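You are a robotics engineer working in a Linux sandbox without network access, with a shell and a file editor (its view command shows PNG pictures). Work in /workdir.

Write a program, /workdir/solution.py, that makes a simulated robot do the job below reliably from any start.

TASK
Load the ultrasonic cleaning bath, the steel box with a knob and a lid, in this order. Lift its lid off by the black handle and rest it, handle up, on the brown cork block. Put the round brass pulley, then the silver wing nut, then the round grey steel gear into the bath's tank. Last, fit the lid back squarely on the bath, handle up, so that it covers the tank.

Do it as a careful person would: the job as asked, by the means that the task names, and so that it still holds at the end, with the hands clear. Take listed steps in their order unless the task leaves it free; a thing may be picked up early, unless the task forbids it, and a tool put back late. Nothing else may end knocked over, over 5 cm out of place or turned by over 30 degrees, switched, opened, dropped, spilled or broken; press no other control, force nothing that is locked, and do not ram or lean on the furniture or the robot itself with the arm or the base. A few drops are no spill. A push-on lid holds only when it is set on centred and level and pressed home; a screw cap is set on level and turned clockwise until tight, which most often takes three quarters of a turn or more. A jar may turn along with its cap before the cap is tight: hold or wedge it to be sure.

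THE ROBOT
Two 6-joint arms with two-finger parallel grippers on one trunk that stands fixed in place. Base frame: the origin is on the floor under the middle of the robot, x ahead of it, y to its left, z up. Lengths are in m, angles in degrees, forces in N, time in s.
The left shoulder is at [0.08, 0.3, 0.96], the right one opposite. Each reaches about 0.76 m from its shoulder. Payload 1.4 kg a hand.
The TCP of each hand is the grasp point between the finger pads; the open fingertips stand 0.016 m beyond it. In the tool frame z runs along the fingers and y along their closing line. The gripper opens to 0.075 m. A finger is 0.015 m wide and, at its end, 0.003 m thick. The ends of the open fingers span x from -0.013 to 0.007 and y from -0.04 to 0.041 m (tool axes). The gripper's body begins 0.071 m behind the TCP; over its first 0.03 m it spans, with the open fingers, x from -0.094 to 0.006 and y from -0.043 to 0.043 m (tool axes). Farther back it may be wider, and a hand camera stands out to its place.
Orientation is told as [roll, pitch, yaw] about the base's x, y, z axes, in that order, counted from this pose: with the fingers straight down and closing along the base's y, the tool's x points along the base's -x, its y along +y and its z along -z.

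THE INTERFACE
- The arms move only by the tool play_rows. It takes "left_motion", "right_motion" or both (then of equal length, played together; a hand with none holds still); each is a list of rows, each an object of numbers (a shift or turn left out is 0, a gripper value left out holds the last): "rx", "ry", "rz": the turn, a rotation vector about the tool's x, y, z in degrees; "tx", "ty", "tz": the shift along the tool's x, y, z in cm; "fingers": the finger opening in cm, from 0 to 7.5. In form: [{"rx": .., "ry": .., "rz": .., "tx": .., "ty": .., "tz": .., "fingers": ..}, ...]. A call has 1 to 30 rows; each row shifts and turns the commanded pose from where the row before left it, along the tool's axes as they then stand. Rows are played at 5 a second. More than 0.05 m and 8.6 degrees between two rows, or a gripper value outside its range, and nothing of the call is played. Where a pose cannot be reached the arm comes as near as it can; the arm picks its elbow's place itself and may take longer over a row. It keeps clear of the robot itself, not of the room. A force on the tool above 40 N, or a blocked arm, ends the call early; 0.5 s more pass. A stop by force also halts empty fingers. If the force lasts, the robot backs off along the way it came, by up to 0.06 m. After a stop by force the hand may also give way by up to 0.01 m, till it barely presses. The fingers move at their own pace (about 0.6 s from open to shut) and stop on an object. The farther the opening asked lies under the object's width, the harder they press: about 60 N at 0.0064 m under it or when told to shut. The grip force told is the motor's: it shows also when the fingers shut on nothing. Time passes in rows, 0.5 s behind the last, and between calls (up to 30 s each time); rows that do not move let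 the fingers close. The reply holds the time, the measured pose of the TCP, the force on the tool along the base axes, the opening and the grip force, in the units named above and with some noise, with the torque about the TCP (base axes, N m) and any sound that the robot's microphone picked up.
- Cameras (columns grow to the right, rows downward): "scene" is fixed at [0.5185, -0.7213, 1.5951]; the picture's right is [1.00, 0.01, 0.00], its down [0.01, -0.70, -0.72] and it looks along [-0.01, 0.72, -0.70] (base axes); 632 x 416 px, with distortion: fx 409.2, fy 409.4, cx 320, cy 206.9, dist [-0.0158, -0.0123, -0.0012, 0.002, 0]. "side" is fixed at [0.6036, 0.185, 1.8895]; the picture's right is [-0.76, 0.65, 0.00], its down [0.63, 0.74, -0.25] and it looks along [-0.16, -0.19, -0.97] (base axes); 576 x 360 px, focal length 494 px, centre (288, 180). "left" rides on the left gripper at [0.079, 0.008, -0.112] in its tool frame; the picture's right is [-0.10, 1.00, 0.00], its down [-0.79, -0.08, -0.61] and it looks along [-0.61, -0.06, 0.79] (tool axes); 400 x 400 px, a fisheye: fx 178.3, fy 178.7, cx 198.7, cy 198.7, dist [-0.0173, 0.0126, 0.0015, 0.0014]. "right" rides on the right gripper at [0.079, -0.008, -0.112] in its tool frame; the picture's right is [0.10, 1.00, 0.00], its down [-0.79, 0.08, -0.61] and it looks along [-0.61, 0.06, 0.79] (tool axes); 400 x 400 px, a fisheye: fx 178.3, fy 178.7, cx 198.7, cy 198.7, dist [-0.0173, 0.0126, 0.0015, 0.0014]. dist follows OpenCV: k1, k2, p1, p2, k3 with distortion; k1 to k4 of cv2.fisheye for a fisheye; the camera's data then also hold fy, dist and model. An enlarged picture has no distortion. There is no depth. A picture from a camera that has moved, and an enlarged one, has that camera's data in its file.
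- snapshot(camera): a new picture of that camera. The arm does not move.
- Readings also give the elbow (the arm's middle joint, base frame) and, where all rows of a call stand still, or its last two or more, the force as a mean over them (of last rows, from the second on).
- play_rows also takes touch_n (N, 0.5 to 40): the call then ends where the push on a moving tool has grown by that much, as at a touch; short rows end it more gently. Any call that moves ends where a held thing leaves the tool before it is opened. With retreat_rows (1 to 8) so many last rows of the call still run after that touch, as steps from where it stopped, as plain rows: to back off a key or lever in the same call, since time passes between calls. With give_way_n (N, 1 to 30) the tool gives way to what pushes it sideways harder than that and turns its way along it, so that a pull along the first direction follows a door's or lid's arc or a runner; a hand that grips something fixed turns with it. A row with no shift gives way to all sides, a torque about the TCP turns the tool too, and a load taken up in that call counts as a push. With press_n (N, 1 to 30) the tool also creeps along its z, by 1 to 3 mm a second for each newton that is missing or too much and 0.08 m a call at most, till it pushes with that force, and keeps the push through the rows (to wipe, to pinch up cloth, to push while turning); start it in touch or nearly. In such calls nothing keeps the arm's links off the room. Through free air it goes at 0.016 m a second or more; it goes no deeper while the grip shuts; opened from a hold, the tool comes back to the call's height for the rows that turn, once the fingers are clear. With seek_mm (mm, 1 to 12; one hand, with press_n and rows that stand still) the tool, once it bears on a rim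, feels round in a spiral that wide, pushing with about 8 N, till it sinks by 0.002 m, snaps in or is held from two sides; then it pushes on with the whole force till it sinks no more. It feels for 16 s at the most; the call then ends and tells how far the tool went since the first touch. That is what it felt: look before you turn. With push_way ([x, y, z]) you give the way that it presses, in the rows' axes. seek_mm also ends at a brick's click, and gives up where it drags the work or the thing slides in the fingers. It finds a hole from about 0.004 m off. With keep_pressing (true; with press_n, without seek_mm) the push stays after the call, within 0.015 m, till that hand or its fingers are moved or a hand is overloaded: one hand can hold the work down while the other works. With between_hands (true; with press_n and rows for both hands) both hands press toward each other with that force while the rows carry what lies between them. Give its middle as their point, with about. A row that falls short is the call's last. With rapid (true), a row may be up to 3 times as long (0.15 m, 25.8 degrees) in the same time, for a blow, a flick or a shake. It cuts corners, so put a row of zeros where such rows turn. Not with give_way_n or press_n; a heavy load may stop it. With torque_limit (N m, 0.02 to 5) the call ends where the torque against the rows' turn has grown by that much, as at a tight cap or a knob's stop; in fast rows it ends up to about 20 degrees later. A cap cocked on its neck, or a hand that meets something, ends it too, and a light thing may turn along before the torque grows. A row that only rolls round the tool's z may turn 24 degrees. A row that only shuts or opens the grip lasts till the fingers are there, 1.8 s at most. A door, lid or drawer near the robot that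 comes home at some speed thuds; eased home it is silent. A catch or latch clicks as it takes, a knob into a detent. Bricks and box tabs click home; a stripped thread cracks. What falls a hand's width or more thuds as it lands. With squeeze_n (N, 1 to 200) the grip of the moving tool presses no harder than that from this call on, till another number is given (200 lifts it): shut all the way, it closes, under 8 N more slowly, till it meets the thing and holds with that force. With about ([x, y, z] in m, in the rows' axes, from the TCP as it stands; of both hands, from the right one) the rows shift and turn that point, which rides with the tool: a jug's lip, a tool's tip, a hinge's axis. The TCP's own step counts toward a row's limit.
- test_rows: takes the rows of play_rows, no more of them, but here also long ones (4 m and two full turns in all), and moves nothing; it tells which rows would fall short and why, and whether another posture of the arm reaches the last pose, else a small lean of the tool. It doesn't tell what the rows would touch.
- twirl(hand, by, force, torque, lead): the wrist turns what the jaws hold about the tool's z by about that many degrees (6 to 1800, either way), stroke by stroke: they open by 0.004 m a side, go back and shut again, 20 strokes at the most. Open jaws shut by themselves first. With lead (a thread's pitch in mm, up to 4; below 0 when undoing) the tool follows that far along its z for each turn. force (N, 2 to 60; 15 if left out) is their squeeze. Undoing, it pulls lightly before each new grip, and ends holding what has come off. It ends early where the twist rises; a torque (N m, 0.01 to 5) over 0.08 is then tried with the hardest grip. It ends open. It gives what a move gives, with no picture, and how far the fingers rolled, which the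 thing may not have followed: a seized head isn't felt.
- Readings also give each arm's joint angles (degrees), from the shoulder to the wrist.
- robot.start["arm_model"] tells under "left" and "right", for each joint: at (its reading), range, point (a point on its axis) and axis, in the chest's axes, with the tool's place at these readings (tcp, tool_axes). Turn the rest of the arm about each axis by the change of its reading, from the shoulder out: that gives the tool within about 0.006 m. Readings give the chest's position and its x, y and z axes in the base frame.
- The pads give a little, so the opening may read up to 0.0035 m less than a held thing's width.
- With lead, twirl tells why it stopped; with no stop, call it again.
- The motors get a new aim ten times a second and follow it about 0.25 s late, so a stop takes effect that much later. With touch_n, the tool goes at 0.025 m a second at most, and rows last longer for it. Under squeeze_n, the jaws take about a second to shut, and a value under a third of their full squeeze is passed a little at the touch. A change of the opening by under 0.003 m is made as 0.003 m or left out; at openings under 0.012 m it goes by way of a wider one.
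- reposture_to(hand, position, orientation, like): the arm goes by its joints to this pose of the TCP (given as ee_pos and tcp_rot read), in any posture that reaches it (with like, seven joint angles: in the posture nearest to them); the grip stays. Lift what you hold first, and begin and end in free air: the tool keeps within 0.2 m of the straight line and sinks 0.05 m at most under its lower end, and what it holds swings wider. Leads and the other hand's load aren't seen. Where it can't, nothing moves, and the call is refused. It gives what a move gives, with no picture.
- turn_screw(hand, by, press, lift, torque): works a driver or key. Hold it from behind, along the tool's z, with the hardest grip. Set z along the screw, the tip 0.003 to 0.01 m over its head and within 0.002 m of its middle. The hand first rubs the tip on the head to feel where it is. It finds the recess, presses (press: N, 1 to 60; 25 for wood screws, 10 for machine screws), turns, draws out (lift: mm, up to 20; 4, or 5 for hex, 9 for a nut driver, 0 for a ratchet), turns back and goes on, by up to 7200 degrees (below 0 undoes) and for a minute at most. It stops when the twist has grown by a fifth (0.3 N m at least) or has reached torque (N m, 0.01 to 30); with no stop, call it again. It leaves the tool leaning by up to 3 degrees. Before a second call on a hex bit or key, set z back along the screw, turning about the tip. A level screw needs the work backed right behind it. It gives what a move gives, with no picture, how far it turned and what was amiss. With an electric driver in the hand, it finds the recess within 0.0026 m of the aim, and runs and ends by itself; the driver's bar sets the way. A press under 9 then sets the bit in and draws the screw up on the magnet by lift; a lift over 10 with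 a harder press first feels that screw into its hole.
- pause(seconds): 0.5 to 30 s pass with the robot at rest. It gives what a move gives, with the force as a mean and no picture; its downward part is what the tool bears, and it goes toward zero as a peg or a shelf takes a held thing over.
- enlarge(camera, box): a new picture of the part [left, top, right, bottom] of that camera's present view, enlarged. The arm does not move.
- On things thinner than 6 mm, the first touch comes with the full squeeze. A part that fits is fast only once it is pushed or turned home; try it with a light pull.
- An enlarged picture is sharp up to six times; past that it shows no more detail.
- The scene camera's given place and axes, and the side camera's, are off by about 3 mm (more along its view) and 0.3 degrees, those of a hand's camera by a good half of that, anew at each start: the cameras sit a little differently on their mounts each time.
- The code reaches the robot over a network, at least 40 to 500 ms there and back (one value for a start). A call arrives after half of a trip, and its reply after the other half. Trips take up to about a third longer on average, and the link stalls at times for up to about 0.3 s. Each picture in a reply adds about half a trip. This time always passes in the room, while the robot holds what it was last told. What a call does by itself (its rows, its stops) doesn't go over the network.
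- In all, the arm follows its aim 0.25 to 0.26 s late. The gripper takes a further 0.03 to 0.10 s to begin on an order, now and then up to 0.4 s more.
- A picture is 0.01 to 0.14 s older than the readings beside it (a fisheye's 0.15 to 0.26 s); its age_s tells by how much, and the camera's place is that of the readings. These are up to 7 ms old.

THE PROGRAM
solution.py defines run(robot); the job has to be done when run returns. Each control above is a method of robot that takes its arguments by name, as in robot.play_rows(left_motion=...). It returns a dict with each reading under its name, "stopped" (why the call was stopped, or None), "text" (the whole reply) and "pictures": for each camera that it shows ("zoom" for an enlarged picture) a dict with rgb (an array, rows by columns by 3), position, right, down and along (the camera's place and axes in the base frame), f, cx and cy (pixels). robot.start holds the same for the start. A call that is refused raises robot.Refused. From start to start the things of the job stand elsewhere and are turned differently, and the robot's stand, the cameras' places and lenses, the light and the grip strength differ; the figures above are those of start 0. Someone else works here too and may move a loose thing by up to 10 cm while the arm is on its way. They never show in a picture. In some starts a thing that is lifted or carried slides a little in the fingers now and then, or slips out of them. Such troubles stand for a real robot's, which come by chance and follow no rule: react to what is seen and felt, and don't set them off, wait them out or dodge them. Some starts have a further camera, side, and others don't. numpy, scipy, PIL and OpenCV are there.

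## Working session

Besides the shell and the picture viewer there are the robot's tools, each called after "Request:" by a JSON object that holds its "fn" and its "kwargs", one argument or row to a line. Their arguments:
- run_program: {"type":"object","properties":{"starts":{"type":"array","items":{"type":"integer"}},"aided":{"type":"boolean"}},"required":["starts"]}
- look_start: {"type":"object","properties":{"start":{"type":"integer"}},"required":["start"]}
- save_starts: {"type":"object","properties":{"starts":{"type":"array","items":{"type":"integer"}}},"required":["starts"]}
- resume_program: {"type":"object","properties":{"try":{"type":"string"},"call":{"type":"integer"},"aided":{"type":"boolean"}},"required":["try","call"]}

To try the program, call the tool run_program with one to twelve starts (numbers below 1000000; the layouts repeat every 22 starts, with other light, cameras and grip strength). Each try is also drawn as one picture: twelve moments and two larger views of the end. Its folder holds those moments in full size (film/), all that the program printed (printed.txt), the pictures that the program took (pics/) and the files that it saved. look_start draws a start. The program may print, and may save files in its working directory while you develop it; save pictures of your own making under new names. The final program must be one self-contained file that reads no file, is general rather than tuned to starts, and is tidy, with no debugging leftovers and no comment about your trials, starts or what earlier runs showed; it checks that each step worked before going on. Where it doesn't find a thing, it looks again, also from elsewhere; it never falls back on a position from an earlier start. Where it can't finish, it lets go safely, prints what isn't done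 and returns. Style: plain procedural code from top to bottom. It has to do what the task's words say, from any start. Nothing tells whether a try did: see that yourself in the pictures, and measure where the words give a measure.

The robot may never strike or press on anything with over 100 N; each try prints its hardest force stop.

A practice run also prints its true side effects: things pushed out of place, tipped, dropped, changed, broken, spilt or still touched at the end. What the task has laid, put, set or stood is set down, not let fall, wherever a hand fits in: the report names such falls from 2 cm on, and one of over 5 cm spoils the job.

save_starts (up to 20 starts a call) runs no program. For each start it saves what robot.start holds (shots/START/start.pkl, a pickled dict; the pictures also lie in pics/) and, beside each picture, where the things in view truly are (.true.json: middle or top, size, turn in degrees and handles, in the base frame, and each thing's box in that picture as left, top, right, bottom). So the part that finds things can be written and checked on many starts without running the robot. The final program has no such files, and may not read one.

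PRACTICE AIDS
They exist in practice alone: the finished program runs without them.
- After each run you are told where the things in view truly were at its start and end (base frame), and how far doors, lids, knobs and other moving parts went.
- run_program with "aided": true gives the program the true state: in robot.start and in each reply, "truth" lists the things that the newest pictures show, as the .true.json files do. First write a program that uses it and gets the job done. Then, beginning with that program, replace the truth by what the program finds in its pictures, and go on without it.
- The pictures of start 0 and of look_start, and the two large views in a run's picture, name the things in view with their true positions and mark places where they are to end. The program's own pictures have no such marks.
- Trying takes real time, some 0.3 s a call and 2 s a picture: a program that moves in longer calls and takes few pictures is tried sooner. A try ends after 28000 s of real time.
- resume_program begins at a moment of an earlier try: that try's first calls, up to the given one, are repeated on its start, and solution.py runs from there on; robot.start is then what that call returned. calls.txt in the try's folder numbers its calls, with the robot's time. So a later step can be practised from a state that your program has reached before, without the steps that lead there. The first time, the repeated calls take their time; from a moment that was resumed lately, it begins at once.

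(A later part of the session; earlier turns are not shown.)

View /workdir/dev/o_t49.jpg

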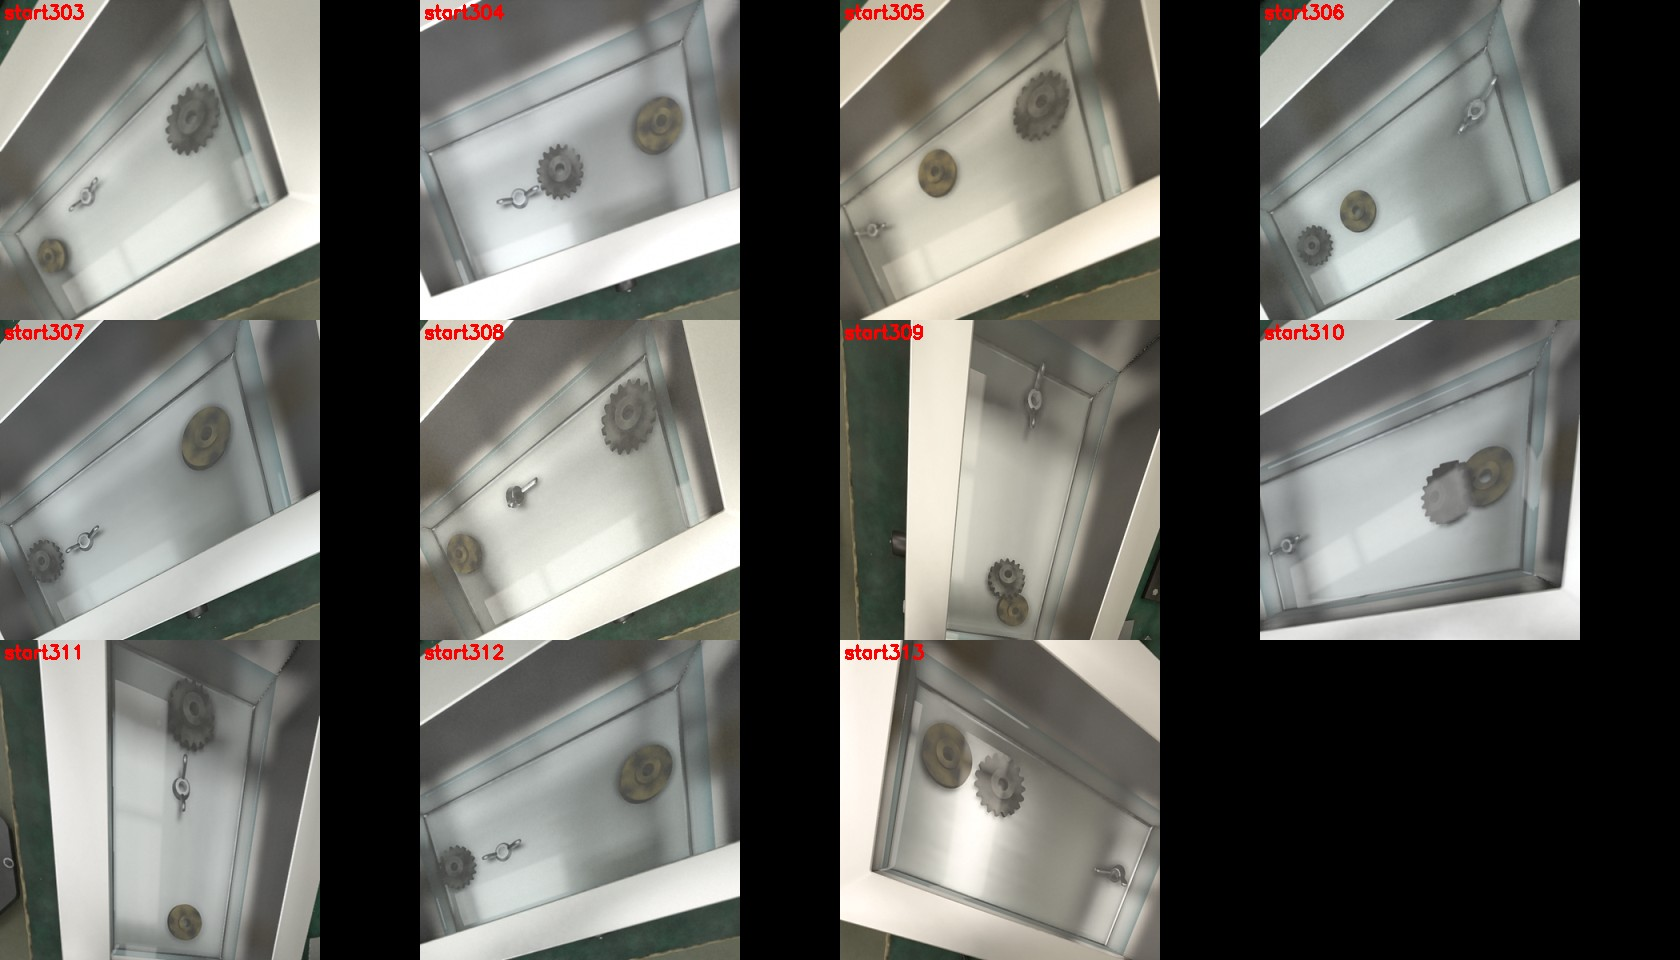

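View /workdir/dev/o_l49.jpg

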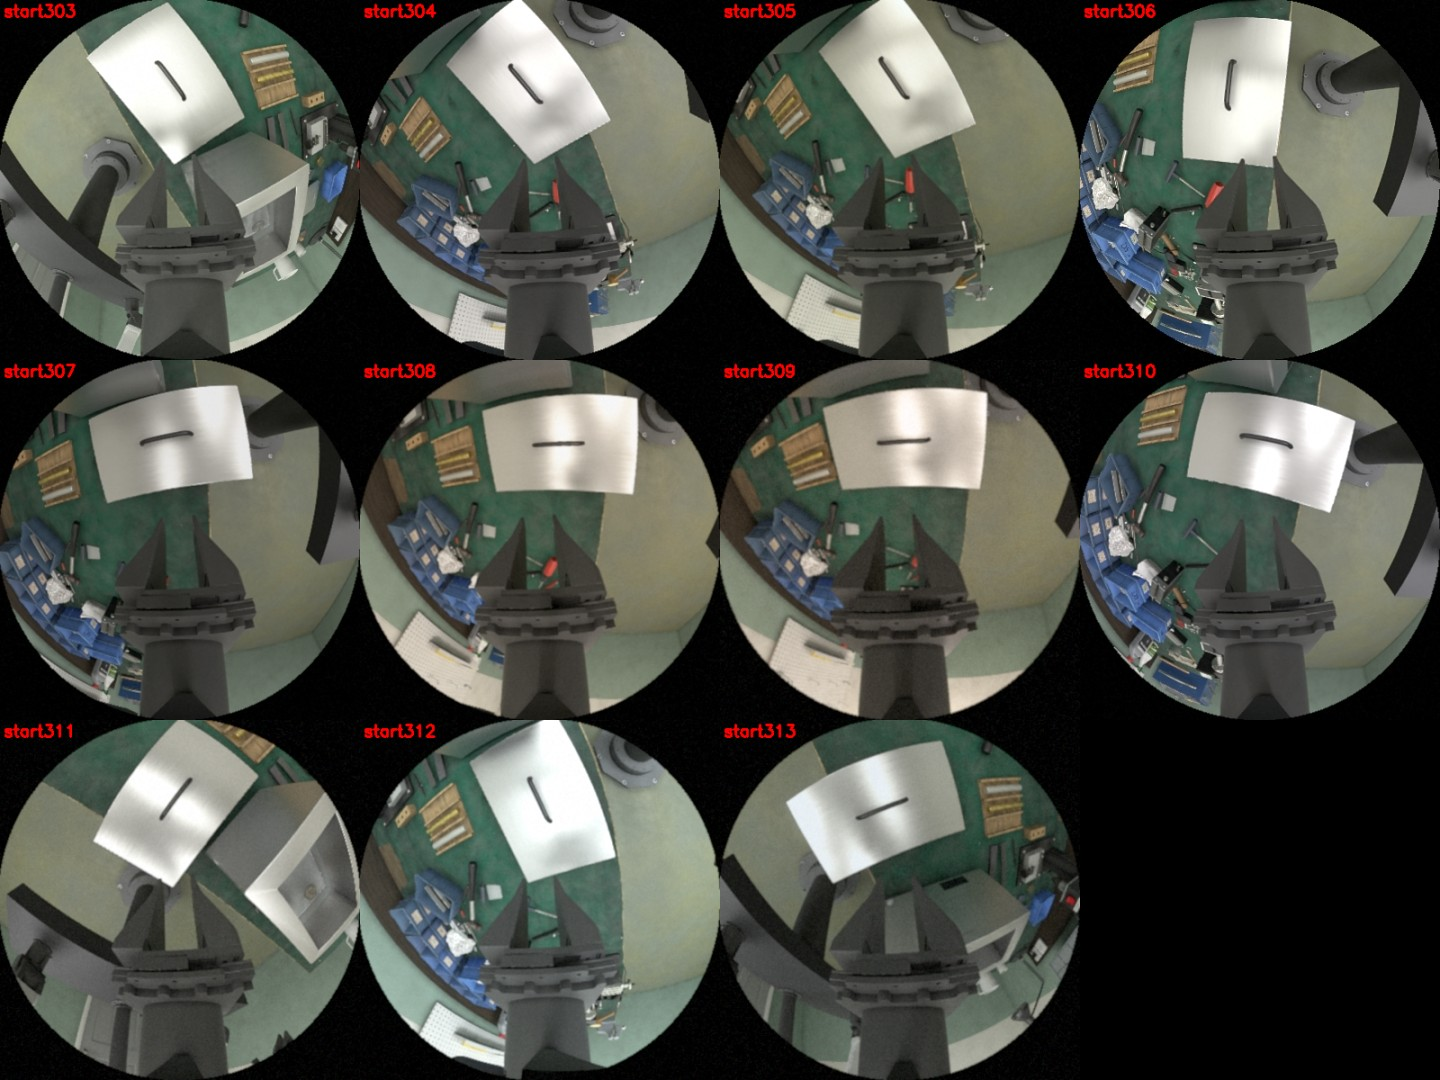

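View /workdir/dev/o_e49.jpg

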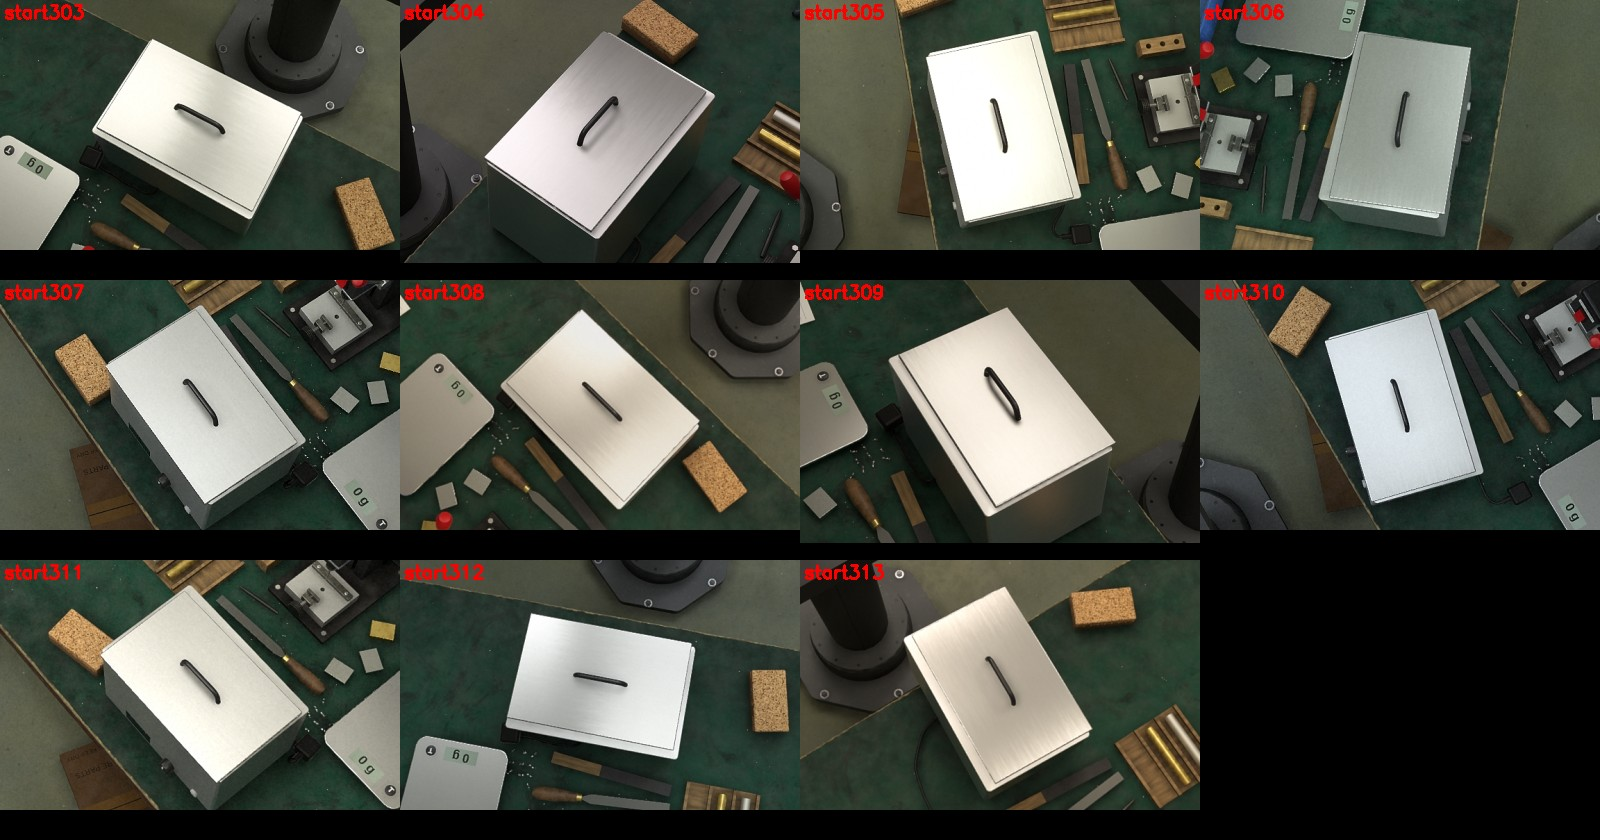

